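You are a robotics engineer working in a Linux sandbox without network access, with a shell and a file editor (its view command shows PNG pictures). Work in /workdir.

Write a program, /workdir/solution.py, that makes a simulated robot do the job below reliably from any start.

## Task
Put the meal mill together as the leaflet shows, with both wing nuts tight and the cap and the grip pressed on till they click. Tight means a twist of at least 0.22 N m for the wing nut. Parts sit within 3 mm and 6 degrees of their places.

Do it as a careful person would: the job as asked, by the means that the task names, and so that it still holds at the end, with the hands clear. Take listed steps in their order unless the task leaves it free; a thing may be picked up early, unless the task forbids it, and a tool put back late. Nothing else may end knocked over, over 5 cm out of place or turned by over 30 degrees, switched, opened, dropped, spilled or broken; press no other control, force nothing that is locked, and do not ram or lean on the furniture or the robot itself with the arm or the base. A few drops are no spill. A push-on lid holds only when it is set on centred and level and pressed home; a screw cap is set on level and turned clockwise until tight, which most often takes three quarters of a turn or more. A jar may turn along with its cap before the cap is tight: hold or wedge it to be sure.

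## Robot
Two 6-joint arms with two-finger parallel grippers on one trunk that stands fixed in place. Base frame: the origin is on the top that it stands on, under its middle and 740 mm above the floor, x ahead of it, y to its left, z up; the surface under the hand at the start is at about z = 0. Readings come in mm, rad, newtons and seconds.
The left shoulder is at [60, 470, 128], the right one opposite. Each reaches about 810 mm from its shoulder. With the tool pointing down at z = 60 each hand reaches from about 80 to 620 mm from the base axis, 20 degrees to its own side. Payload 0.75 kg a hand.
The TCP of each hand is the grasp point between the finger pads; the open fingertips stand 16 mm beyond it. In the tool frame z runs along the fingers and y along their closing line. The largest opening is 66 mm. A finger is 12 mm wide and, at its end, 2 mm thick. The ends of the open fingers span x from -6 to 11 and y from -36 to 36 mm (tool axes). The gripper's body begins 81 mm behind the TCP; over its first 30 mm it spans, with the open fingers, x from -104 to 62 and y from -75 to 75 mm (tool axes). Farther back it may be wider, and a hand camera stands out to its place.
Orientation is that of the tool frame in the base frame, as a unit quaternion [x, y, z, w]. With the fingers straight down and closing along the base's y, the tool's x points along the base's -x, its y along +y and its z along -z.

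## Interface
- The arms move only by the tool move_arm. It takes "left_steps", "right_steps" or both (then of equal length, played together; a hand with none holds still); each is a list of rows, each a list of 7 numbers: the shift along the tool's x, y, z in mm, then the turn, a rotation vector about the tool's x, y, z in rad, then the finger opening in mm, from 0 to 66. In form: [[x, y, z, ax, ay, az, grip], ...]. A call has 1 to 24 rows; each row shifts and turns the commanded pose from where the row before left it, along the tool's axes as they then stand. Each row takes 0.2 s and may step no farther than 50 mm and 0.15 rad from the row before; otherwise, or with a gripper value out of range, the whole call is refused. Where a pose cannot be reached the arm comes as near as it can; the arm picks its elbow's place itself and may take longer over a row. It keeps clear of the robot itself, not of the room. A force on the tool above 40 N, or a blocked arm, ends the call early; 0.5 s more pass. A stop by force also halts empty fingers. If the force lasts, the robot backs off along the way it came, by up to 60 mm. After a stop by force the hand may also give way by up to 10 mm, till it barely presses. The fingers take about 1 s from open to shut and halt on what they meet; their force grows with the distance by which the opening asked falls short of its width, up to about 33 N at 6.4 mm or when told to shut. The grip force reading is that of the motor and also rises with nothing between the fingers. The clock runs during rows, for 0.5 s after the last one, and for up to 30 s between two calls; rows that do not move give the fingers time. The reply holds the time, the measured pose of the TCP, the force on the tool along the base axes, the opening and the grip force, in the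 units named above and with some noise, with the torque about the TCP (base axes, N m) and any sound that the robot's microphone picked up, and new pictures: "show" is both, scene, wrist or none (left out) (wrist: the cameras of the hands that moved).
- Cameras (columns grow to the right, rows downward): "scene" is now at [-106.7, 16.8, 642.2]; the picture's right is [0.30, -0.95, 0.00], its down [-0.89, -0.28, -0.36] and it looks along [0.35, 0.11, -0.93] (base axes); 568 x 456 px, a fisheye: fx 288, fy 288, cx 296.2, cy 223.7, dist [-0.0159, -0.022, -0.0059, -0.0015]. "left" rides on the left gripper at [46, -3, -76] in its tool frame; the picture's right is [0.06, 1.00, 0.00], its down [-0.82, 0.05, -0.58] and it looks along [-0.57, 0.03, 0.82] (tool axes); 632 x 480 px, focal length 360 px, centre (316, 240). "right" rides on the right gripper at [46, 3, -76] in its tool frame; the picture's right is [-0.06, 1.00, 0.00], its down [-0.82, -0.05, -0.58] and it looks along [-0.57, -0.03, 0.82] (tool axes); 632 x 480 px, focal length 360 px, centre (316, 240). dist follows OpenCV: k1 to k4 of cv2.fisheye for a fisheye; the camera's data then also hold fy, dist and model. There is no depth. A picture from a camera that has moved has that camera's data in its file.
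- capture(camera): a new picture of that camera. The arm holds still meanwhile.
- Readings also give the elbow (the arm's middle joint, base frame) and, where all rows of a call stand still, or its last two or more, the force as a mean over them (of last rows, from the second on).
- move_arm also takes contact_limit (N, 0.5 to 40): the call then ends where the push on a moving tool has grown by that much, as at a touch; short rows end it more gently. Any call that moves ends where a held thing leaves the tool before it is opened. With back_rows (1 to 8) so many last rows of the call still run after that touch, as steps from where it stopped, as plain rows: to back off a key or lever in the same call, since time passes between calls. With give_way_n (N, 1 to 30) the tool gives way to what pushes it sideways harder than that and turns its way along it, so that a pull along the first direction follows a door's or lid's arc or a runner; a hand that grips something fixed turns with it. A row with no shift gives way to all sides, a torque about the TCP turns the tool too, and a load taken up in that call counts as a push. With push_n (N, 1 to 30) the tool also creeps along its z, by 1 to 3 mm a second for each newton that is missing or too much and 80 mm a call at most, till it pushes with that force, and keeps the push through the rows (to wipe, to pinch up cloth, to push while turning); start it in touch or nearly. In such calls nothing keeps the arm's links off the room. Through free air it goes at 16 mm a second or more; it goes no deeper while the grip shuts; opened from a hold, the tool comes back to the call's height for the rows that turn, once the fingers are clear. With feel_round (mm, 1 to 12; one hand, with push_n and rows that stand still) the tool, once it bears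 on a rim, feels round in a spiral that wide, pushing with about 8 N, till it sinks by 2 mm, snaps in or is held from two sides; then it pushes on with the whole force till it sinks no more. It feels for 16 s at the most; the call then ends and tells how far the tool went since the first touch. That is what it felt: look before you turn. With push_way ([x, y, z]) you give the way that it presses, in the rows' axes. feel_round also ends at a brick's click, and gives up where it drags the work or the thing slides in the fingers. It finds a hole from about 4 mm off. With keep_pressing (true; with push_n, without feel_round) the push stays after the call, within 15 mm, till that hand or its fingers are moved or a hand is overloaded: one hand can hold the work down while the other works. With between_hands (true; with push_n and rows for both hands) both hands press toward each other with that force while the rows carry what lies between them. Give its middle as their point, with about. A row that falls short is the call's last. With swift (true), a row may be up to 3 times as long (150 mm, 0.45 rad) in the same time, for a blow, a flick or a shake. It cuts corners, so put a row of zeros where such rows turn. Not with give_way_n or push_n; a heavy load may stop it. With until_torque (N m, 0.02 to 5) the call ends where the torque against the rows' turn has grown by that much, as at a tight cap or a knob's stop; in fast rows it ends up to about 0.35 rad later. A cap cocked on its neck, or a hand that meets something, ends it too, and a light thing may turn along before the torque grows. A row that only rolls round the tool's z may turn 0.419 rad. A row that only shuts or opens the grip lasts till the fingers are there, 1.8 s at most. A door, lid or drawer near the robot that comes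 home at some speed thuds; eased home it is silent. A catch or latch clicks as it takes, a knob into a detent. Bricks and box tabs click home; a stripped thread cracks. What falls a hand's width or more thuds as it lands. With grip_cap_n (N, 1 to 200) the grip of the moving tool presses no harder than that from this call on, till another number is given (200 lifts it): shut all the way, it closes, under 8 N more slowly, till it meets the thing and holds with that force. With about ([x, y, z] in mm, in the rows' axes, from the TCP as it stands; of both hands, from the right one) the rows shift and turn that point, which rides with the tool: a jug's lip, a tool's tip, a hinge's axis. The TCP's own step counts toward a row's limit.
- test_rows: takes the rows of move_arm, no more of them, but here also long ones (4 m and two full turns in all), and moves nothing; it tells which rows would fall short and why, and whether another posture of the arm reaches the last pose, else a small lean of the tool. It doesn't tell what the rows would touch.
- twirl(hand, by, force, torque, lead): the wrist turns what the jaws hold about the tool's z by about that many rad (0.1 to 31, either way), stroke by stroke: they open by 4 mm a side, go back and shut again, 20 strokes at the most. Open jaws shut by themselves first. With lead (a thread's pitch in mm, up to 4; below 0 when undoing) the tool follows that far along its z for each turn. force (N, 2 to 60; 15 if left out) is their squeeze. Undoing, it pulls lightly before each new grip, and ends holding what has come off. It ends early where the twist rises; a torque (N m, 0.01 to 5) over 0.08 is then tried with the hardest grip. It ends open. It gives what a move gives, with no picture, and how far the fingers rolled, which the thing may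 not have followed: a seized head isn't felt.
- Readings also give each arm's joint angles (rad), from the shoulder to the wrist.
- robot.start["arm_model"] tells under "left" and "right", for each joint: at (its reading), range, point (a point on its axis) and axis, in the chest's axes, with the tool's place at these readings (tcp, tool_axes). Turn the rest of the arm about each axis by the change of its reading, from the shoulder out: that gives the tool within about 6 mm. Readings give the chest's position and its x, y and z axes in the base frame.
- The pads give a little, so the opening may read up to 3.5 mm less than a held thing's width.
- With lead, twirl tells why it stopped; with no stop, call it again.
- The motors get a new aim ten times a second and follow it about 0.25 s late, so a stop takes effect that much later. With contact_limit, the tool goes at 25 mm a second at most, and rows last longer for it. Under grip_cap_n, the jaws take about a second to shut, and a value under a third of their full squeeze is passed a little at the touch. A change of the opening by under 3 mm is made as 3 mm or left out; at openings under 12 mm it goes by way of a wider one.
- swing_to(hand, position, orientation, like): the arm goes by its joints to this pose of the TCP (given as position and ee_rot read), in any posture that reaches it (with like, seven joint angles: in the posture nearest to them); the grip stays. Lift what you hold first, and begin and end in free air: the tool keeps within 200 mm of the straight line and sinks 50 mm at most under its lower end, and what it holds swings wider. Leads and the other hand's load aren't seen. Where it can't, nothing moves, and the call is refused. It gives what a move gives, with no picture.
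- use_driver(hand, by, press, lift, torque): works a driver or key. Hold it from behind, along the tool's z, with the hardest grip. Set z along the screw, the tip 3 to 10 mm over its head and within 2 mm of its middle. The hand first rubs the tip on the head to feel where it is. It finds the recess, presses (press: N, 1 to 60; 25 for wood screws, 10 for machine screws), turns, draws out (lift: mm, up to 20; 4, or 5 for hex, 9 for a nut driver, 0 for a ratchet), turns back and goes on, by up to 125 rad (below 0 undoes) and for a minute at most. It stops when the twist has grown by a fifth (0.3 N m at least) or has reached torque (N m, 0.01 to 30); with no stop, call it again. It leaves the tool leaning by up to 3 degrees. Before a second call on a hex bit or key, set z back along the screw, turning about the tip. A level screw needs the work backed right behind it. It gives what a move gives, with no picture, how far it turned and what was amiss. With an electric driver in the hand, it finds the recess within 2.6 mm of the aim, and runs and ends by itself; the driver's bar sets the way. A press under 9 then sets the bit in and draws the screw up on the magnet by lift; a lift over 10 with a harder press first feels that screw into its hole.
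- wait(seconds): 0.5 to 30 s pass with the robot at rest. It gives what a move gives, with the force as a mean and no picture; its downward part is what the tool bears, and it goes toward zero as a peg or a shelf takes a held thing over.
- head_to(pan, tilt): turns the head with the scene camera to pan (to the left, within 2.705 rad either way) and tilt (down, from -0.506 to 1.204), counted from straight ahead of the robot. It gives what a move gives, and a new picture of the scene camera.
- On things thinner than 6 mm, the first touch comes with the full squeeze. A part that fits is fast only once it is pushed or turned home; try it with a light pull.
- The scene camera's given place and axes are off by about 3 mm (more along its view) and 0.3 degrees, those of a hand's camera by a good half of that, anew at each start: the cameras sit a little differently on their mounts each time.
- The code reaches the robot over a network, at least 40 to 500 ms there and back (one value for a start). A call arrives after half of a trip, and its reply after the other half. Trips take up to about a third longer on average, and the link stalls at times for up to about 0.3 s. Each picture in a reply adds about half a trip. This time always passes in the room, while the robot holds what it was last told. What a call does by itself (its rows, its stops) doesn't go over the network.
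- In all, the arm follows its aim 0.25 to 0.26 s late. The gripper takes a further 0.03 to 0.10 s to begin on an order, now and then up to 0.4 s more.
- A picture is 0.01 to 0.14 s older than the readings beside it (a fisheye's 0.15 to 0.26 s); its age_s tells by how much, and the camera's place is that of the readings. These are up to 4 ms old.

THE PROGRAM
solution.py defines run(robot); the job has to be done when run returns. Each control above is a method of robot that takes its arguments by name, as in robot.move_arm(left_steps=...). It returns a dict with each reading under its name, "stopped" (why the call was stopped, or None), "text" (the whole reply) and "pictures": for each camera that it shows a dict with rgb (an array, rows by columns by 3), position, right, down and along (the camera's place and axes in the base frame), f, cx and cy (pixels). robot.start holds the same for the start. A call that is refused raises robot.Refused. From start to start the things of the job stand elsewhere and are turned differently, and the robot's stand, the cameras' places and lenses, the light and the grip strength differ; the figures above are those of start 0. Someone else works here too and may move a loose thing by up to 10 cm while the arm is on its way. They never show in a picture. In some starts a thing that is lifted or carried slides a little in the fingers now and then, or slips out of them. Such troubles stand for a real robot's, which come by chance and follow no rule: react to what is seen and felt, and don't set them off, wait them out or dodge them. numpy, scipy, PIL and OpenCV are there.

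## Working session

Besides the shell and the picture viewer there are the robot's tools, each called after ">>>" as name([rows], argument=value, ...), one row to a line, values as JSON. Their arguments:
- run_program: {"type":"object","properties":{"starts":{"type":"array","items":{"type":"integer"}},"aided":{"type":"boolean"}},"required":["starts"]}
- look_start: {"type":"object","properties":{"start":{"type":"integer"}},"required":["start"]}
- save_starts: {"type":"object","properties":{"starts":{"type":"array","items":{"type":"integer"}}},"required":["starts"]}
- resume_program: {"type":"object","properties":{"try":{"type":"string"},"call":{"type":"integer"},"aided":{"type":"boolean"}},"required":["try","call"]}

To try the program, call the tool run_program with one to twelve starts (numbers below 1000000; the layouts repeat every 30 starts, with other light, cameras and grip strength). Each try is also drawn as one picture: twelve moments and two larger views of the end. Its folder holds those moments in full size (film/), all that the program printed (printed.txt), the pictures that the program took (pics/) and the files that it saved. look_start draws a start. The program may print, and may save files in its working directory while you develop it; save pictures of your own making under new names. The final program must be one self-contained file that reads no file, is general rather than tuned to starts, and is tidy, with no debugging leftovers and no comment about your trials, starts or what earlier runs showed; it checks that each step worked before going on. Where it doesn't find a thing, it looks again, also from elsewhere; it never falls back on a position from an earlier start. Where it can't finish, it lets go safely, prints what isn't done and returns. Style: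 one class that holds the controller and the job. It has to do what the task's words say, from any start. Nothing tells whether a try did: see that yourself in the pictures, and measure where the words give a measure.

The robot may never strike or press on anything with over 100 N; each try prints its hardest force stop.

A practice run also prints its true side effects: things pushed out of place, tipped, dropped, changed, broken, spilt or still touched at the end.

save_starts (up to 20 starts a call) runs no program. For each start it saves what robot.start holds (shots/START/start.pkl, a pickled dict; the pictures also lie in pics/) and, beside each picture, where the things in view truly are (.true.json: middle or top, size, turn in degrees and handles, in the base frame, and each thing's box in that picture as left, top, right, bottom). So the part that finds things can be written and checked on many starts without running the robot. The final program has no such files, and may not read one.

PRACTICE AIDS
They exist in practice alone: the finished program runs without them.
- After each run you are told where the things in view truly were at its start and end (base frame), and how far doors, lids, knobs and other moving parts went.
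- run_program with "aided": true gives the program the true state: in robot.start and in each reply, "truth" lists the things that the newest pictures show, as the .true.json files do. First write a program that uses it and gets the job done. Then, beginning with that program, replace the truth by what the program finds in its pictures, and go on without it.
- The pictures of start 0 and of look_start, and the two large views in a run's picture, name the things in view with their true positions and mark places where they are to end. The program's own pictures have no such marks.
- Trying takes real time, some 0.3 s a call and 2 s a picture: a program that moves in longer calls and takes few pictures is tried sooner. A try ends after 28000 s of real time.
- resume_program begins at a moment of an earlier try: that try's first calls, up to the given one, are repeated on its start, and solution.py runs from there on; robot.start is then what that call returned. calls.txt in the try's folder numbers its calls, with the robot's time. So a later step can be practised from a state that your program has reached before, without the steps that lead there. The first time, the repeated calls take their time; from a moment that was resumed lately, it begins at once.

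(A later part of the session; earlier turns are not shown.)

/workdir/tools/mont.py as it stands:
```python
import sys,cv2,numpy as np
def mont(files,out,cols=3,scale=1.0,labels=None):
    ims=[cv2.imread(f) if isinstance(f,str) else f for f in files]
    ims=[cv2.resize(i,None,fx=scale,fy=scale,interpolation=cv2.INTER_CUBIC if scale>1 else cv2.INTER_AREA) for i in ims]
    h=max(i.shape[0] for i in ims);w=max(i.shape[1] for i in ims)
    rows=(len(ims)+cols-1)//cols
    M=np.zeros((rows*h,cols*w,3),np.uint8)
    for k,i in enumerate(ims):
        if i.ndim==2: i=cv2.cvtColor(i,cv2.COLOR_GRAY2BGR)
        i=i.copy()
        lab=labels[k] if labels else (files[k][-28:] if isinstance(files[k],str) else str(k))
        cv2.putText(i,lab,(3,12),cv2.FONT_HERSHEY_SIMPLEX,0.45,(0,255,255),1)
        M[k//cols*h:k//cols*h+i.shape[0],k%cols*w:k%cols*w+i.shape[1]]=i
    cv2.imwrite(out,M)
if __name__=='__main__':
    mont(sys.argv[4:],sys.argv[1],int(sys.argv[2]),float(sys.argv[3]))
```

```bash
cd /workdir; cat runs/005_start2/printed.txt | cut -c1-190 | head -46; python3 -c "
import sys,glob; sys.path.insert(0,'tools')
from mont import *
fs=sorted(glob.glob('runs/005_start2/pics/*_right.png'))[1:]
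print(len(fs))
mont([cv2.imread(f)[::-1,::-1][60:420,136:496] for f in fs],'view/a.png',5,1.0,[f[-13:] for f in fs])"
```

```text
right t 2.0 cmd [ 274.4 -223.9  140. ] err [-0.3 -0.6  3. ] rot [ 0.46 -0.34 -0.12] F [0.1, 0.7, 1.8] op 65.9
right t 4.3 cmd [ 271.13 -491.8   140.  ] err [-2.23  3.8  -2.  ] rot [0.72 0.02 0.04] F [-5.0, 0.9, -1.8] op 65.9
right t 5.7 cmd [ 271.13 -491.8    64.5 ] err [1.67 2.6  0.5 ] rot [ 0.81 -0.34  0.38] F [1.2, 0.7, 1.8] op 65.9
right t 7.3 cmd [ 247.2 -491.8   52.8] err [ 1.1  3.2 -1.2] rot [0.69 0.23 0.34] F [5.4, 0.5, 0.2] op 65.9
right t 8.7 cmd [ 227.81 -491.5    44.66] err [ 0.59  2.9  -0.66] rot [ 0.58  0.08 -0.01] F [3.8, 2.3, 1.3] op 65.9
right t 10.1 cmd [ 227.81 -491.5   140.  ] err [-2.21  2.2  -5.3 ] rot [0.68 0.55 0.12] F [-0.6, -1.1, -2.7] op 65.9
right t 12.1 cmd [ 271.09 -355.24  140.  ] err [-1.49 -1.66 -1.6 ] rot [ 0.03 -0.48 -0.2 ] F [-3.8, -3.0, -1.7] op 65.9
right t 13.6 cmd [ 271.09 -355.24   40.6 ] err [2.91 0.74 3.  ] rot [ 0.34 -0.65 -0.03] F [1.0, 0.1, 1.7] op 65.9
right t 15.2 cmd [ 257.75 -360.1    32.4 ] err [1.15 1.1  0.5 ] rot [ 0.21  0.15 -0.19] F [4.2, 1.4, -1.8] op 65.9
right t 16.6 cmd [ 244.04 -364.76   29.14] err [1.96 0.06 1.86] rot [ 0.37 -0.16 -0.07] F [3.6, 0.7, -1.1] op 65.9
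right t 18.0 cmd [ 244.04 -364.76  140.  ] err [-4.24 -2.64 -6.8 ] rot [ 0.09  0.27 -0.22] F [0.9, -0.7, -4.0] op 65.9
right t 19.9 cmd [ 362.54 -297.26  140.  ] err [-3.64  0.56 -1.  ] rot [ 0.23 -0.16  0.34] F [-6.5, -3.8, -1.2] op 65.9
right t 21.1 cmd [ 362.54 -297.26   87.4 ] err [1.36 3.36 4.3 ] rot [ 0.46 -0.49  0.06] F [0.7, 0.9, 3.1] op 65.9
right t 22.7 cmd [ 330.91 -308.77   72.2 ] err [ 1.99  0.47 -0.3 ] rot [ 0.09  0.83 -0.08] F [5.4, 1.8, -1.2] op 65.9
right t 24.1 cmd [ 307.96 -316.8    59.17] err [ 0.94 -0.2  -1.17] rot [-0.1   0.47 -0.01] F [5.3, 0.7, 0.1] op 65.9
right t 25.3 cmd [ 307.96 -316.8   140.  ] err [-1.16 -1.3  -7.2 ] rot [-0.25  0.78 -0.13] F [-0.5, 0.6, -3.3] op 65.9
right t 27.3 cmd [ 447.44 -250.08  140.  ] err [-2.04  0.78 -0.3 ] rot [0.1  0.29 0.66] F [-9.8, -4.7, -2.5] op 65.9
right t 28.4 cmd [ 447.44 -250.08   97.36] err [0.46 2.98 1.74] rot [ 0.36 -0.19  0.12] F [0.6, 0.4, 2.6] op 65.9
right t 30.0 cmd [ 409.51 -256.77   80.4 ] err [ 1.19 -0.83 -5.8 ] rot [0.02 1.04 0.44] F [7.2, 4.4, -1.0] op 65.9
right t 31.0 cmd [ 409.51 -256.77  140.  ] err [  0.99  -1.93 -10.5 ] rot [-0.32  1.01 -0.13] F [-0.5, -0.6, -3.2] op 65.9
right t 32.4 cmd [ 509.19 -275.38  140.  ] err [-11.29   3.08  -3.5 ] rot [ 0.77 -3.12 -0.15] F [-13.1, -5.1, -2.7] op 65.9
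right t 33.7 cmd [ 509.19 -275.38   77.45] err [-7.19  5.38  0.45] rot [ 1.11 -3.45 -0.35] F [-0.1, 0.1, 2.0] op 65.9
right t 35.3 cmd [ 480.84 -280.38   64.  ] err [-8.34  2.68 -9.6 ] rot [ 0.29 -2.05 -0.02] F [7.6, 3.7, -1.7] op 65.9
right t 36.7 cmd [ 459.27 -283.88   53.41] err [ -6.37   2.88 -10.01] rot [ 0.48 -2.42 -0.28] F [7.3, 2.7, -2.3] op 65.9
right t 37.9 cmd [ 459.27 -283.88  140.  ] err [-14.07  -0.32 -13.6 ] rot [ 0.4  -2.07 -0.64] F [-0.2, -0.3, -3.8] op 65.9
right t 40.1 cmd [ 282.5  -166.34  140.  ] err [-3.2  -3.36 -8.5 ] rot [ 0.65 -4.79 -1.65] F [-2.6, -9.6, 3.3] op 65.9
STOP stopped in row 3 (right hand): the force on the tool passed its limit at 56 N (the readings are from after the stop); the commanded pose is now the measured one
right t 41.1 cmd [ 282.5  -166.34   57.55] err [-2.4  -0.46 71.35] rot [ 2.4  -5.64 -1.45] F [-1.6, -1.9, -1.3] op 65.9
right t 42.7 cmd [ 270.25 -180.95   47.6 ] err [-0.15  0.05 68.9 ] rot [ 1.91 -5.18 -1.79] F [4.4, 5.9, -0.5] op 65.9
right t 44.1 cmd [ 259.13 -193.73   41.9 ] err [ 0.07  1.13 68.1 ] rot [ 1.98 -5.33 -1.71] F [3.8, 4.8, 0.3] op 65.9
right t 45.5 cmd [ 259.13 -193.73  140.  ] err [-9.83 -7.17 61.5 ] rot [ 1.54 -5.15 -1.89] F [0.8, 0.4, -3.2] op 65.9
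right t 47.5 cmd [ 174.35 -116.84  140.  ] err [-8.05 -4.06 63.7 ] rot [ 2.28 -6.23 -1.88] F [-1.3, -7.4, -2.4] op 65.9
right t 48.8 cmd [ 174.35 -116.84   51.57] err [-1.95  3.44 66.23] rot [ 2.77 -5.95 -1.47] F [-0.7, 0.4, 2.0] op 65.9
right t 50.4 cmd [ 168.66 -132.47   42.5 ] err [ 2.84  2.47 60.3 ] rot [ 1.97 -5.62 -1.47] F [2.6, 6.1, -0.5] op 65.9
right t 51.8 cmd [ 163.01 -147.12   38.02] err [ 3.59  2.82 59.78] rot [ 1.78 -5.63 -1.81] F [2.6, 5.9, 0.0] op 65.9
right t 54.5 cmd [ 200. -250.  300.] err [-31.5  -9.6  57.5] rot [ 2.4  -5.96 -0.77] F [-1.7, -3.4, -4.2] op 65.9
left t 56.5 cmd [300.3 470.9 140. ] err [1.  0.8 3.8] rot [-0.11 -0.69  0.35] F [0.5, 0.5, 2.3] op 65.9
left t 58.6 cmd [150.27 376.9  140.  ] err [4.53 1.3  1.  ] rot [-0.32 -1.26  0.21] F [1.1, -0.6, 1.9] op 65.9
left t 60.2 cmd [150.27 376.9   40.6 ] err [3.23 0.2  3.3 ] rot [-0.23 -0.87 -0.14] F [0.8, -1.1, 2.5] op 65.9
left t 61.6 cmd [141.14 387.77  32.4 ] err [ 7.26 -2.97  4.1 ] rot [ 7.87  5.2  -0.25] F [4.7, -2.2, 1.9] op 65.9
left t 63.0 cmd [141.14 387.77 140.  ] err [ 13.46 -13.57  -2.5 ] rot [ 8.41  6.08 -0.14] F [0.7, 0.7, -4.3] op 65.9
left t 65.3 cmd [366.73 281.74 140.  ] err [ 11.37 -14.04 -39.6 ] rot [ 8.08  6.   -0.75] F [-7.7, 4.5, -0.4] op 65.9
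left t 66.7 cmd [366.73 281.74  55.55] err [  7.57  -4.24 -32.75] rot [ 7.83  5.55 -0.34] F [1.4, -0.2, 3.2] op 65.9
left t 68.3 cmd [350.21 291.27  45.6 ] err [  8.59  -4.67 -29.6 ] rot [ 7.55  5.58 -0.72] F [5.9, -4.7, 5.7] op 65.6
left t 69.7 cmd [335.4  299.48  39.9 ] err [ 11.1   -7.28 -21.7 ] rot [6.31 4.65 0.58] F [7.7, -6.5, 6.7] op 65.9
left t 71.1 cmd [335.4  299.48 140.  ] err [ 12.2  -10.48 -39.6 ] rot [8.36 6.96 0.64] F [0.0, 0.1, -3.2] op 65.9
20
```

View /workdir/view/a.png

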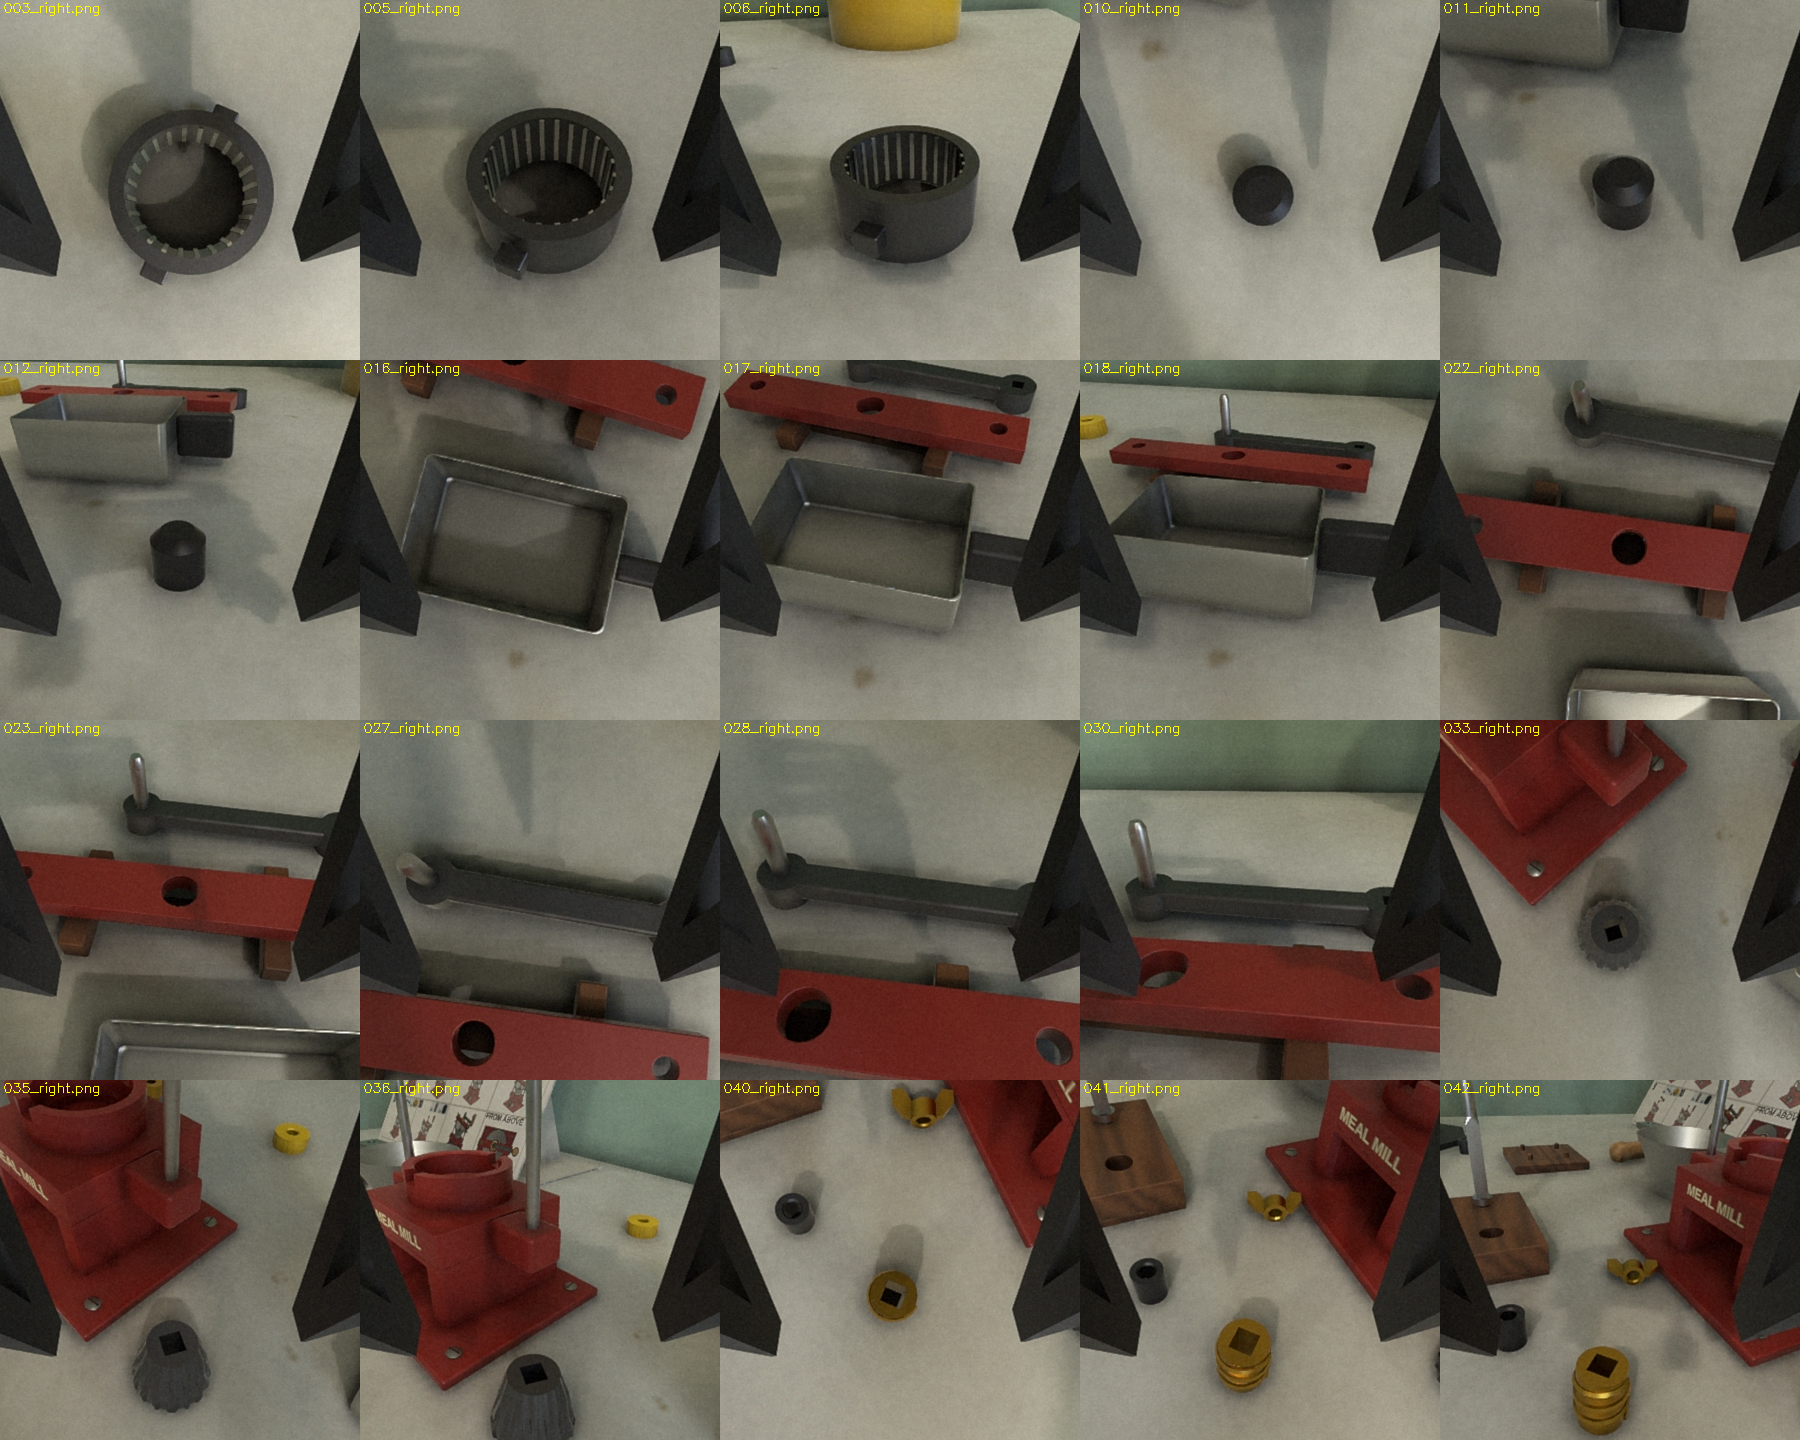

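```bash
cd /workdir; python3 -c "
import sys,glob,pickle; sys.path.insert(0,'tools')
from mont import *
fs=sorted(glob.glob('runs/005_start2/pics/*_left.png'))[1:]
print(len(fs))
mont([cv2.imread(f)[::-1,::-1][0:480,126:506] for f in fs],'view/a.png',5,1.0,[f[-13:] for f in fs])
L=pickle.load(open('runs/005_start2/log.pkl','rb'))
for i,r in enumerate(L):
    ls=[l for l in r['text'].split('\n') if not l.startswith(('clock','left_','right_','chest','head','left joints','right joints'))]
    if ls: print(i,ls)
"
```

```text
15
21 ['right hand out of reach, approached as far as the arm can: row 4 (row 4: joint 5 at its end (1 is at the shoulder); short by 12.0 mm and 0.052 rad)']
27 ['stops so far: 1, the hardest at 56 N', 'stopped in row 3 (right hand): the force on the tool passed its limit at 56 N (the readings are from after the stop); the commanded pose is now the measured one']
28 ['stops so far: 1, the hardest at 56 N']
29 ['stops so far: 1, the hardest at 56 N']
30 ['stops so far: 1, the hardest at 56 N']
31 ['stops so far: 1, the hardest at 56 N']
32 ['stops so far: 1, the hardest at 56 N']
33 ['stops so far: 1, the hardest at 56 N']
34 ['stops so far: 1, the hardest at 56 N']
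35 ['stops so far: 1, the hardest at 56 N']
36 ['stops so far: 1, the hardest at 56 N']
37 ['stops so far: 1, the hardest at 56 N']
38 ['stops so far: 1, the hardest at 56 N']
39 ["left hand out of reach, approached as far as the arm can: row 4 (row 4: the arm would meet the robot's body; short by 4.0 mm and 0.14 rad)", 'stops so far: 1, the hardest at 56 N']
40 ['stops so far: 1, the hardest at 56 N']
41 ['stops so far: 1, the hardest at 56 N']
42 ['stops so far: 1, the hardest at 56 N']
43 ['stops so far: 1, the hardest at 56 N']
44 ['stops so far: 1, the hardest at 56 N']
45 ['stops so far: 1, the hardest at 56 N']
46 ['stops so far: 1, the hardest at 56 N']
47 ['stops so far: 2, the hardest at 60 N', 'stopped in row 5 (left hand): the force on the tool passed its limit at 60 N (the readings are from after the stop); the commanded pose is now the measured one']
48 ['stops so far: 2, the hardest at 60 N']
49 ['stops so far: 2, the hardest at 60 N']
50 ['stops so far: 2, the hardest at 60 N']
51 ['stops so far: 2, the hardest at 60 N']
52 ['stops so far: 2, the hardest at 60 N']
53 ['stops so far: 2, the hardest at 60 N']
54 ['stops so far: 2, the hardest at 60 N']
55 ['stops so far: 2, the hardest at 60 N']
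56 ['stops so far: 2, the hardest at 60 N']
57 ['stops so far: 2, the hardest at 60 N']
58 ['stops so far: 2, the hardest at 60 N']
59 ['stops so far: 2, the hardest at 60 N']
60 ['stops so far: 2, the hardest at 60 N']
61 ['stops so far: 2, the hardest at 60 N']
```

View /workdir/view/a.png

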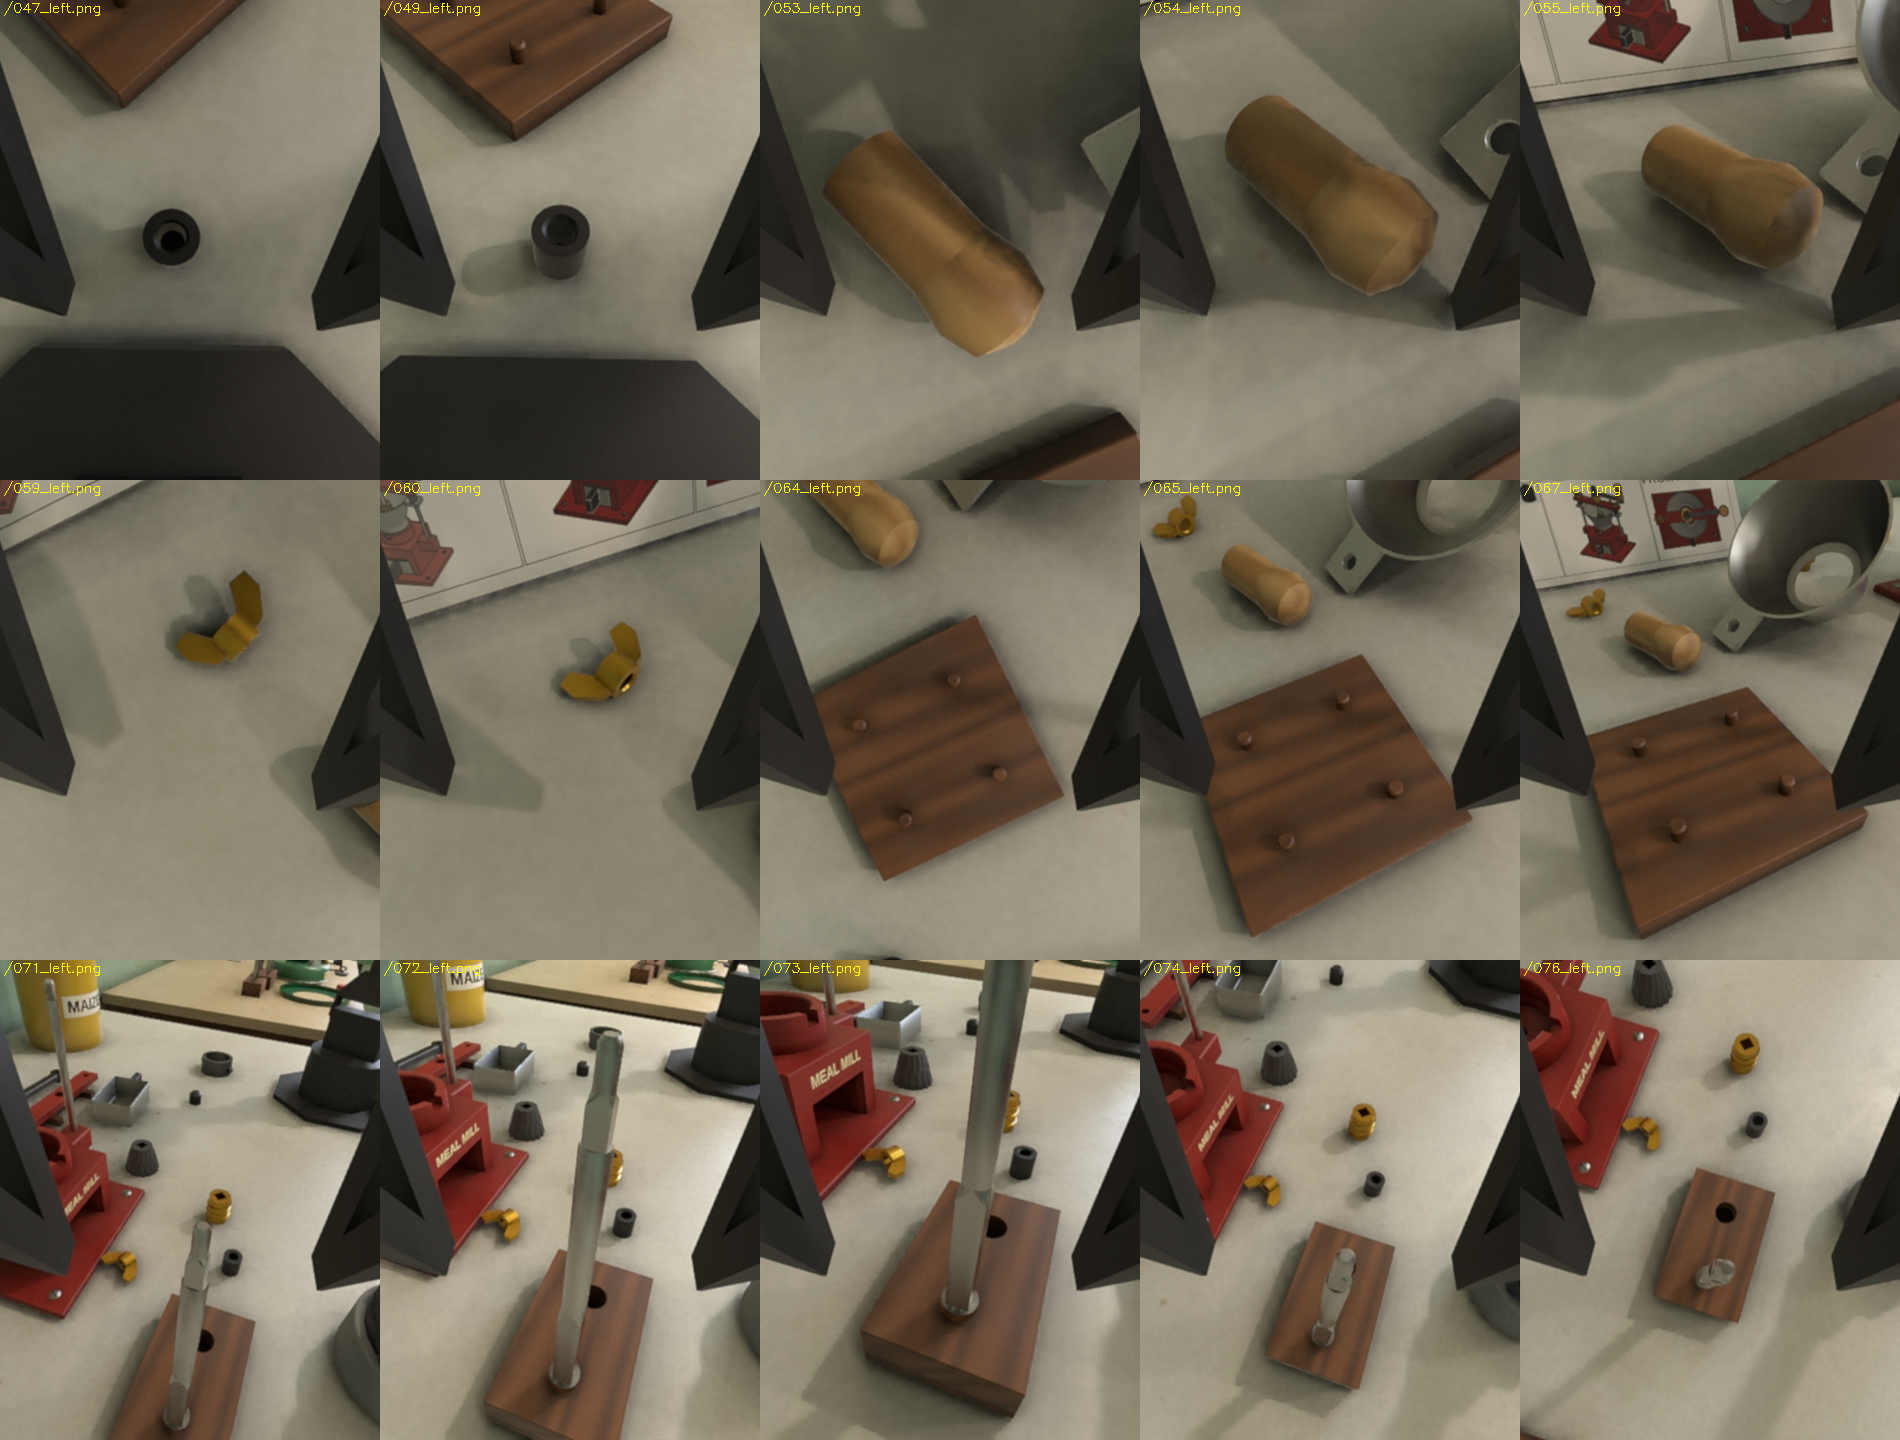

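```bash
cd /workdir; cat > tools/kin_test.py <<'E'
import pickle,numpy as np
np.set_printoptions(precision=4,suppress=True,linewidth=200)
for s in (0,1,2,3,8,21):
    d=pickle.load(open(f'shots/{s}/start.pkl','rb'))
    print(s,d['chest position'],d['chest axes'],d['head pan, tilt'],d['scene']['position'] if 'scene' in d else d['pictures']['scene']['position'])
    for h in('left','right'):
        m=d['arm_model'][h];P=np.array(m['point']);q=m['at']
        ua=P[3]-P[1];fa=P[5]-P[3]
        print('  ',h,P[1],np.linalg.norm(ua),np.arctan2(np.hypot(*ua[:2]),ua[2])*np.sign(q[1]+.1974)-q[1],np.linalg.norm(fa),np.arcsin(fa[2]/np.linalg.norm(fa))+q[1]+q[3],np.linalg.norm(np.array(m['tcp'])-P[5]),np.array(m['tcp'])+d['chest position']-d[h+'_position'])
        p=d['pictures'][h]
        from scipy.spatial.transform import Rotation as Rot
        R=Rot.from_quat(d[h+'_ee_rot']).as_matrix()
        print('      cam',R.T@(p['position']-d[h+'_position']),R.T@p['right'],R.T@p['along'],p['f'],p['cx'],p['cy'],p['rgb'].shape)
E
python3 tools/kin_test.py
```

```text
0 [0.1, 0.1, 127.9] [[1.0, 0.0004, 0.0], [-0.0004, 1.0, 0.0], [0.0, 0.0, 1.0]] [0.305, 1.201] [-106.7   16.8  642.2]
   left [ 60. 470.   0.] 305.8780475941351 0.19570151372749506 300.0364477859315 1.570911928570705 199.7378782304448 [-0.1  0.  -0.1]
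      cam [ 44.6614  -2.7025 -76.4263] [ 0.0591  0.9982 -0.0007] [-0.5737  0.0346  0.8184] 360.4 316.0 240.0 (480, 632, 3)
   right [  60. -470.    0.] 305.9062601517007 0.19580797773739536 300.0388974783103 1.5707607676824349 199.74751562910612 [0.2 0.2 0. ]
      cam [ 44.9737   2.3611 -74.5242] [-0.0603  0.9982 -0.0019] [-0.5734 -0.0331  0.8187] 360.4 316.0 240.0 (480, 632, 3)
1 [-0.1, 0.2, 128.1] [[1.0, 0.0, 0.0], [0.0, 1.0, 0.0], [0.0, 0.0, 1.0]] [0.466, 0.815] [-88.5  35.9 668.7]
   left [ 60. 470.   0.] 305.90706104959395 0.1959717803768736 300.032714882894 1.570863188085859 199.83383096963334 [0.  0.1 0.3]
      cam [ 45.2362  -4.2819 -76.9228] [0.0609 0.9982 0.0012] [-0.5725  0.034   0.8191] 360.4 316.0 240.0 (480, 632, 3)
   right [  60. -470.    0.] 305.8423940528847 0.1960488969921912 299.9836495544382 1.57096910501298 199.73254617112354 [-0.1  0.1  0.3]
      cam [ 46.1483   1.2223 -74.8838] [-0.0577  0.9983 -0.0008] [-0.5736 -0.0326  0.8185] 360.4 316.0 240.0 (480, 632, 3)
2 [-0.2, 0.0, 128.1] [[1.0, 0.0, 0.0], [0.0, 1.0, 0.0], [0.0, 0.0, 1.0]] [-0.119, 1.012] [-91.7  -8.2 653.9]
   left [ 60. 470.   0.] 305.85342894922724 0.19613145016437472 299.98706638786945 1.5707192832579084 199.72748934485708 [-0.2  0.   0.1]
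      cam [ 46.8276  -4.1535 -76.3524] [ 0.0595  0.9982 -0.0009] [-0.5736  0.035   0.8184] 360.4 316.0 240.0 (480, 632, 3)
   right [  60. -470.    0.] 305.84342399338914 0.19588127873193303 300.0759070635295 1.5710758069373882 199.8313288751291 [-0.1  0.  -0. ]
      cam [ 47.0902   1.8874 -74.6672] [-0.0597  0.9983  0.0009] [-0.574  -0.035   0.8181] 360.4 316.0 240.0 (480, 632, 3)
3 [0.0, 0.0, 128.0] [[1.0, 0.0004, 0.0], [-0.0004, 1.0, 0.0], [0.0, 0.0, 1.0]] [-0.311, 1.201] [-106.7  -17.2  642.2]
   left [ 60. 470.   0.] 305.848720775484 0.19605240316057868 299.94656190728375 1.5709403299448654 199.7404565930498 [ 0.4 -0.2  0. ]
      cam [ 48.2475  -3.351  -76.5575] [ 0.0582  0.9983 -0.    ] [-0.5748  0.0336  0.8175] 360.4 316.0 240.0 (480, 632, 3)
   right [  60. -470.    0.] 305.84500976801957 0.19603238485290206 300.00163332888707 1.5711055025388345 199.83668331915436 [-0.1 -0.1  0.1]
      cam [ 47.8912   2.9471 -74.5786] [-0.0603  0.9982 -0.0002] [-0.5739 -0.0345  0.8182] 360.4 316.0 240.0 (480, 632, 3)
8 [0.1, -0.1, 128.3] [[1.0, 0.0, 0.0], [0.0, 1.0, 0.0], [0.0, 0.0, 1.0]] [-0.394, 1.166] [-106.1  -22.5  644.1]
   left [ 60. 470.   0.] 305.8506334798082 0.19581230431394578 299.99849999624996 1.5708017608419105 199.7423089883563 [ 0.  -0.1  0.3]
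      cam [ 45.2148  -3.1134 -76.217 ] [ 0.0599  0.9982 -0.0001] [-0.5737  0.0345  0.8185] 360.4 316.0 240.0 (480, 632, 3)
   right [  60. -470.    0.] 305.8540992041794 0.19590347171334405 300.01034982146865 1.5707535260239287 199.73797836165258 [ 0.1 -0.2  0.2]
      cam [ 45.109    2.0735 -74.6018] [-0.0607  0.9982  0.0003] [-0.5735 -0.0351  0.8185] 360.4 316.0 240.0 (480, 632, 3)
21 [-0.1, -0.2, 128.1] [[1.0, 0.0004, 0.0], [-0.0004, 1.0, 0.0], [0.0, 0.0, 1.0]] [-0.468, 1.157] [-107.3  -26.7  644.7]
   left [ 60. 470.   0.] 305.9261021880938 0.1959990565167882 300.02583222116056 1.5706300754380058 199.72916662320503 [ 0.3 -0.4  0.1]
      cam [ 47.8292  -2.6463 -76.45  ] [0.0596 0.9982 0.0023] [-0.5738  0.0325  0.8183] 360.4 316.0 240.0 (480, 632, 3)
   right [  60. -470.    0.] 305.87897933659974 0.19599923328166785 299.9586304809382 1.5706196419673912 199.721355893655 [-0.3 -0.4  0.3]
      cam [ 47.4865   3.486  -75.0686] [-0.0611  0.9981  0.0014] [-0.5733 -0.0362  0.8184] 360.4 316.0 240.0 (480, 632, 3)
```

```bash
cd /workdir; cat > lib1.py <<'E'
import numpy as np, cv2, pickle, os, time
from scipy.spatial.transform import Rotation as Rot
np.set_printoptions(precision=2,suppress=True,linewidth=200)
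SIDE={'left':-1.0,'right':1.0}
UPPER,BEND,FORE,HAND=305.88,0.19595,300.0,199.75
LIM=np.array([[-3.054,3.054],[-1.815,1.2217],[0.035,3.106],[-3.054,3.054],[-1.8326,2.199],[-3.054,3.054]])
def rx(a): c,s=np.cos(a),np.sin(a); return np.array([[1,0,0],[0,c,-s],[0,s,c]])
def ry(a): c,s=np.cos(a),np.sin(a); return np.array([[c,0,s],[0,1,0],[-s,0,c]])
def rz(a): c,s=np.cos(a),np.sin(a); return np.array([[c,-s,0],[s,c,0],[0,0,1]])
def frame(R=None,p=(0,0,0)):
    T=np.eye(4)
    if R is not None:T[:3,:3]=R
    T[:3,3]=p; return T
inv=np.linalg.inv
def rotvec(R): return Rot.from_matrix(R[:3,:3]).as_rotvec()
def expm(v): return Rot.from_rotvec(v).as_matrix()
def shoulder(h): return np.array([60,-470*SIDE[h],128.])
def chain(h,q):
    s=SIDE[h];R0=rz(s*q[0]);S=shoulder(h)
    E=S+R0@ry(q[1]+BEND)@[0,0,UPPER]
    R1=R0@ry(q[1]+q[2]-np.pi/2);W=E+R1[:,0]*FORE
    R2=R1@rx(s*q[3]);R=R2@ry(q[4])@rx(s*q[5])@ry(np.pi/2)
    return frame(R,W+R[:,2]*HAND),np.array([S,S,E,W,W,W]),np.array([[0,0,s],R0[:,1],R0[:,1],s*R1[:,0],R2[:,1],s*R[:,2]])
def fk(h,q): return chain(h,q)[0]
def ik(h,T,near=None):
    s=SIDE[h];d=T[:3,3]-T[:3,2]*HAND-shoulder(h)
    phi=np.arctan2(d[1],d[0]);r=np.hypot(d[0],d[1]);D=np.hypot(r,d[2])
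    if D>UPPER+FORE-1e-6: return None
    a=np.arccos((UPPER**2+D*D-FORE**2)/(2*UPPER*D));b=np.arccos((UPPER**2+FORE**2-D*D)/(2*UPPER*FORE))
    q1=np.arctan2(r,d[2])-a-BEND;q2=np.pi-b+BEND
    M=(rz(phi)@ry(q1+q2-np.pi/2)).T@T[:3,:3]@ry(-np.pi/2)
    out=[]
    for g in(1,-1):
        out.append(np.array([s*phi,q1,q2,s*np.arctan2(g*M[1,0],-g*M[2,0]),g*np.arccos(np.clip(M[0,0],-1,1)),s*np.arctan2(g*M[0,1],g*M[0,2])]))
    if near is None: return out[0]
    return min(out,key=lambda q:np.abs(q-near).sum())
def okq(q,m=0.03): return q is not None and (q>LIM[:,0]+m).all() and (q<LIM[:,1]-m).all()
def down(yaw=0,pitch=0):
    return rz(np.radians(yaw))@ry(-np.radians(pitch))@np.diag([-1.,1,-1])
def camview(h,target,dist,yaw,elev):
    R=down(yaw,55-elev)
    c=np.array([46,3*SIDE[h],-76.]); a=np.array([-0.57,-0.03*SIDE[h],0.82])
    return frame(R,np.array(target)-R@(c+a*dist))
def readT(r,h): return frame(Rot.from_quat(r[h+'_ee_rot']).as_matrix(),r[h+'_position'])
def readq(r,h): return np.delete(np.array(r[h+'_joint angles']),2)
def camT(p): return frame(np.array([p['right'],p['down'],p['along']]).T,p['position'])
class B:
    def __init__(s,robot):
        s.r=robot; s.last=robot.start; s.cmd={}; s.grip={}; s.log=[];s.verbose=True
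        for h in('left','right'):
            s.cmd[h]=readT(s.last,h); s.grip[h]=66
    def go(s,h,T,grip=None,step=30,show=None,hold=0,n=None,**kw):
        T0=s.cmd[h]
        if grip is not None:s.grip[h]=grip
        rv=rotvec(inv(T0)@T);d=T[:3,3]-T0[:3,3]
        n=n or int(max(1,np.ceil(np.linalg.norm(d)/step),np.ceil(np.linalg.norm(rv)/0.14)))
        rows=[];Rc=T0[:3,:3];q=readq(s.last,h)
        for i in range(n):
            rows.append([*(Rc.T@d/n),*(rv/n),s.grip[h]]); Rc=Rc@expm(rv/n)
            q=ik(h,frame(Rc,T0[:3,3]+d*(i+1)/n),q)
            if not okq(q): print('UNREACHABLE',h,T[:3,3],q); return None
        rows+= [[0]*6+[s.grip[h]]]*hold
        rows=[[float(v) for v in r] for r in rows]
        s.cmd[h]=T
        while rows:
            c,rows=rows[:24],rows[24:]
            a=dict(kw)
            if show and not rows:a['show']=show
            s.last=s.r.move_arm(**{h+'_steps':c},**a)
            if s.last['stopped'] or 'out of reach' in s.last['text']:
                print('STOP',s.last['text'].split('\n')[-3:]); s.cmd[h]=readT(s.last,h); break
        M=readT(s.last,h)
        if s.verbose: print(h,'t',s.last['clock'],'cmd',T[:3,3],'err',M[:3,3]-T[:3,3],'rot',np.degrees(rotvec(M@inv(T))),'F',s.last[h+'_wrist_force'],'op',s.last[h+'_opening'])
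        s.rec(hand=h,cmd=T)
        return s.last
    def rec(s,r=None,**k):
        r=dict(r or s.last);r.update(k);s.log.append(r)
    def cap(s,c,**k):
        r=s.r.capture(camera=c); s.rec(r,**k); return r
    def dump(s,name='log.pkl'):
        pickle.dump([s.r.start]+s.log,open(name,'wb'))
E
python3 - <<'E'
import sys; sys.path.insert(0,'/workdir')
from lib1 import *
L=pickle.load(open('/workdir/runs/005_start2/log.pkl','rb'))
for r in L[::8]:
    for h in SIDE:
        q=readq(r,h);T=readT(r,h)
        print(fk(h,q)[:3,3]-T[:3,3],np.degrees(rotvec(fk(h,q)@inv(T))),(ik(h,T,q)-q)*1000)
E
cat > solution.py <<'E'
import sys,os
sys.path.insert(0,'/workdir')
from lib1 import *
def run(robot):
    b=B(robot)
    b.go('left',frame(down(-60),[220,190,280]))
    b.go('right',frame(down(80,55),[200,-130,330]),show='wrist')
    for yaw in (-90,-45,0,45,90):
        b.go('left',frame(down(yaw),[220,190,280]))
        b.cap('right')
    b.go('left',frame(down(0),[220,190,280]),grip=20,hold=4,show='wrist');b.cap('right')
    b.go('left',frame(down(-90),[220,190,280]),grip=0,hold=4,show='wrist');b.cap('right')
    b.go('left',frame(down(-60),[220,400,300]),grip=66)
    b.go('right',frame(down(60,20),[220,-200,330]))
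    M=np.array([350,-25,70.])
    for h,views in (('right',[(330,60,55),(300,60,70),(290,30,55),(280,0,55),(280,-20,50),(300,90,50),(300,110,45),(250,75,40),(230,45,30),(230,20,25),(230,0,25),(300,0,50),(330,60,55)]),
                    ('left',[(330,-60,55),(300,-60,70),(290,-30,55),(280,0,55),(280,20,50),(300,-90,50),(300,-110,45),(270,-75,45),(330,-60,55)])):
        for d,y,e in views:
            b.go(h,camview(h,M,d,y,e),show='wrist',hold=1)
        b.go(h,frame(down(60*SIDE[h]),[220,-350*SIDE[h],300]))
    b.verbose=False
    rng=np.random.default_rng(0)
    for h in SIDE:
        T0=frame(down(60*SIDE[h],20),[300,-150*SIDE[h],270])
        b.go(h,T0); q=ik(h,T0)
        for k in range(50):
            q=ik(h,T0)+rng.normal(size=6)*0.012*np.array([1,1,1,2,2,2])
            b.go(h,fk(h,q),n=int(rng.choice([1,1,3])),hold=int(rng.choice([0,2])))
            b.log[-1]['tag']='small'
        b.go(h,frame(down(60*SIDE[h]),[220,-350*SIDE[h],300]))
    b.dump()
E
```

```text
[-0.22 -0.08 -0.05] [ 0.    0.08 -0.04] [-0.34 -0.13 -0.07  0.04 -1.2   0.34]
[ 0.2  -0.34 -0.39] [-0.15  0.05  0.06] [ 0.44 -0.78 -0.52  1.2  -1.18  1.87]
[ 0.08 -0.07 -0.05] [ 0.    0.08 -0.04] [-0.34 -1.07  0.71  0.04 -1.04  0.33]
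[-0.21  0.05  0.03] [-0.02  0.16 -0.03] [ 0.15 -1.34  0.92 -0.89 -2.31  0.17]
[ 0.08 -0.17 -0.05] [ 0.    0.08 -0.04] [-0.75 -1.07  0.71  0.04 -1.04 -0.08]
[-0.23  0.15 -0.38] [ 0.05 -0.   -0.01] [-0.57  0.17 -1.57 -0.4   1.89 -0.89]
[-0.02 -0.17 -0.15] [ 0.    0.08 -0.04] [-0.75 -0.64 -0.    0.04 -0.75 -0.08]
[-0.14 -0.56 -0.2 ] [-0.01  0.06  0.11] [ 1.72  0.43 -1.11 -2.99  0.33  5.78]
[ 0.18  0.12 -0.16] [-0.05  0.02  0.06] [ 1.25 -0.64 -0.   -0.96  0.25 -0.08]
[-0.    0.21  0.14] [ 0.04  0.04 -0.01] [ 0.23 -0.19  0.95 -0.74 -0.27  0.35]
[ 0.01 -0.25 -0.07] [-0.06  0.03 -0.07] [ 0.13 -0.48  0.09 -0.92  0.81  1.53]
[-0.06  0.2   0.24] [ 0.16 -0.03  0.04] [ 0.04  0.88  0.07 -0.86  1.78  0.22]
[ 0.09  0.25 -0.16] [-0.02  0.02 -0.04] [ 0.86 -0.32 -0.08 -0.38  0.35  1.76]
[ 0.11 -0.3  -0.34] [-0.21  0.04  0.05] [ 0.28 -1.   -0.27  0.89 -2.17  1.77]
[-0.45  0.09 -0.19] [ 0.1   0.18 -0.02] [ 0.31 -0.95  0.77 -2.77 -2.37  0.91]
[ 0.07 -0.17  0.24] [-0.09 -0.   -0.06] [-0.13 -0.88  1.63  0.93 -2.23 -0.63]
```

>>> run_program(starts=[2])

```text
start 2: the program ran to its end; ended at 181 s after 142 calls; force stops 0; side effects: none; picture: runs/006_start2/film.png
truly, at the start (base frame, mm): meal pan middle [374.0, -295.0, 17.0], turned 5.0 degrees; mill shaft middle [153.0, 100.0, 104.0], turned -91.0 degrees; cone burr middle [289.0, -160.0, 17.0], turned 64.0 degrees; ring burr middle [281.0, -493.0, 14.0], turned -116.0 degrees; feed worm middle [178.0, -109.0, 16.0], turned -47.0 degrees; hopper middle [381.0, 141.0, 33.0], turned 96.0 degrees; spacer middle [156.0, 371.0, 10.0], turned 125.0 degrees; spacer middle [148.0, -46.0, 10.0], turned 133.0 degrees; bridge middle [460.0, -250.0, 17.0], turned -90.0 degrees; bush middle [483.0, 75.0, 11.0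], turned 11.0 degrees; setting ring middle [526.0, -74.0, 7.0], turned 142.0 degrees; crank middle [520.0, -275.0, 23.0], turned 87.0 degrees; wing nut middle [243.0, -10.0, 8.0], turned 158.0 degrees; wing nut middle [446.0, 353.0, 8.0], turned 113.0 degrees; crank grip middle [375.0, 278.0, 15.0], turned 19.0 degrees; shaft cap middle [279.0, -353.0, 10.0], turned 19.0 degrees
truly, at the end (base frame, mm): meal pan middle [374.0, -295.0, 17.0], turned 5.0 degrees; mill shaft middle [153.0, 100.0, 104.0], turned -91.0 degrees; cone burr middle [289.0, -160.0, 17.0], turned 64.0 degrees; ring burr middle [281.0, -493.0, 14.0], turned -116.0 degrees; feed worm middle [178.0, -109.0, 16.0], turned -47.0 degrees; hopper middle [381.0, 141.0, 33.0], turned 96.0 degrees; spacer middle [156.0, 371.0, 10.0], turned 125.0 degrees; spacer middle [148.0, -46.0, 10.0], turned 133.0 degrees; bridge middle [460.0, -250.0, 17.0], turned -90.0 degrees; bush middle [483.0, 75.0, 11.0], turned 11.0 degrees; setting ring middle [526.0, -74.0, 7.0], turned 142.0 degrees; crank middle [520.0, -275.0, 23.0], turned 87.0 degrees; wing nut middle [243.0, -10.0, 8.0], turned 158.0 degrees; wing nut middle [446.0, 353.0, 8.0], turned 113.0 degrees; crank grip middle [375.0, 278.0, 15.0], turned 19.0 degrees; shaft cap middle [279.0, -353.0, 10.0], turned 19.0 degrees
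.6 cmd [ 272.97 -144.61  264.6 ] err [-2.47 -2.09 -0.9 ] rot [-0.16  0.04  0.  ] F [-4.5, -5.4, -3.6] op 65.9
UNREACHABLE right [306.43 -88.46 266.56] [ 1.    0.74  0.32 -0.02  2.35 -0.05]
right t 29.2 cmd [243.83 -79.71 231.8 ] err [ 0.17 -3.39 -0.8 ] rot [-0.39  0.13  0.13] F [-3.2, -7.8, -2.2] op 65.9
right t 30.8 cmd [236.4 -19.6 223.6] err [ 2.  -2.1  0.4] rot [-0.57 -0.11 -0.11] F [-3.7, -10.2, -4.8] op 65.9
right t 32.3 cmd [232.92  23.36 213.11] err [ 1.58  0.44 -2.21] rot [-0.44 -0.27 -0.07] F [0.5, -2.5, -0.6] op 65.9
right t 35.9 cmd [ 344.   -164.34  228.46] err [ 0.7   1.64 -4.56] rot [-0.7   0.25 -0.23] F [5.4, 6.5, 1.8] op 65.9
right t 37.2 cmd [ 396.56 -170.47  215.71] err [-2.86 -1.23 -0.81] rot [-0.22  0.11 -0.2 ] F [-6.4, -4.2, -2.7] op 65.9
right t 39.0 cmd [ 312.89 -146.12  169.63] err [ 2.41  0.02 -3.33] rot [-0.44  0.45  0.21] F [5.4, 5.6, 0.2] op 65.9
right t 40.6 cmd [ 259.06 -110.43  136.09] err [ 2.54 -1.27 -3.49] rot [-0.65 -0.15 -0.09] F [3.1, 5.4, 0.4] op 65.9
right t 42.2 cmd [226.51 -65.8  124.96] err [ 1.19 -4.2  -1.96] rot [-0.6  -0.24 -0.25] F [-0.5, -6.4, -0.4] op 65.9
right t 43.6 cmd [220.   -21.1  124.96] err [ 2.9  -3.7  -3.86] rot [-0.95 -0.27 -0.02] F [0.0, -7.2, -0.5] op 65.9
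right t 45.2 cmd [210.66 -19.   228.46] err [-0.46 -0.6  -2.86] rot [-0.46 -0.73  0.09] F [-3.0, -9.8, -3.8] op 65.9
right t 47.6 cmd [ 272.97 -144.61  264.6 ] err [-0.97  2.51 -4.4 ] rot [-0.73  0.11 -0.16] F [2.6, 5.2, 2.0] op 65.9
right t 49.8 cmd [ 220. -350.  300.] err [2.1 0.9 1.3] rot [ 0.27 -0.24 -0.25] F [3.2, 2.6, 3.0] op 65.9
left t 52.8 cmd [272.97  94.61 264.6 ] err [ 2.43  1.89 -6.  ] rot [ 1.12 -0.12 -0.26] F [-3.0, 8.1, -5.1] op 65.9
UNREACHABLE left [306.43  38.46 266.56] None
left t 54.3 cmd [243.83  29.71 231.8 ] err [ 2.87  1.89 -5.5 ] rot [ 1.36 -0.25 -0.13] F [-2.8, 10.6, -4.3] op 65.9
UNREACHABLE left [236.4 -30.4 223.6] None
UNREACHABLE left [232.92 -73.36 213.11] None
left t 56.7 cmd [344.   114.34 228.46] err [ 2.8  -2.44 -9.16] rot [1.76 0.33 0.15] F [6.8, -8.1, 3.5] op 65.9
left t 58.1 cmd [396.56 120.47 215.71] err [-1.46  1.33 -3.61] rot [ 1.02 -0.04  0.13] F [-7.5, 6.1, -2.9] op 65.9
left t 59.9 cmd [311.04 100.71 194.45] err [ 2.76  0.19 -9.25] rot [ 1.36  0.4  -0.42] F [6.0, -6.7, 1.5] op 65.9
left t 61.3 cmd [272.97  94.61 264.6 ] err [ 1.13  1.09 -3.9 ] rot [ 1.05 -0.47 -0.41] F [-4.1, 7.3, -5.0] op 65.9
left t 63.7 cmd [220. 350. 300.] err [ 2.  -2.   0.4] rot [ 0.54 -0.44  0.25] F [2.6, -3.0, 3.6] op 65.9
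```

```bash
cd /workdir; python3 -c "
import sys,glob,pickle; sys.path.insert(0,'tools')
from mont import *
L=pickle.load(open('runs/006_start2/log.pkl','rb'))
ims=[];lab=[]
for i,r in enumerate(L[1:],1):
    for c,p in r['pictures'].items():
        ims.append((255*(p['rgb'][::-1,::-1,::-1]/255)**0.7).astype(np.uint8));lab.append('%d %s'%(i,c))
print(lab)
mont([ims[i] for i in (1,2,3,4,5,6,7,8,9)],'view/a.png',3,1.0,[lab[i] for i in (1,2,3,4,5,6,7,8,9)])
mont(ims[10:26],'view/b.png',4,0.75,lab[10:26])
"
```

```text
['2 right', '4 right', '6 right', '8 right', '10 right', '12 right', '13 left', '14 right', '15 left', '16 right', '19 right', '20 right', '21 right', '22 right', '23 right', '24 right', '25 right', '26 right', '27 right', '28 right', '29 right', '30 right', '32 left', '33 left', '34 left', '35 left', '36 left', '37 left']
```

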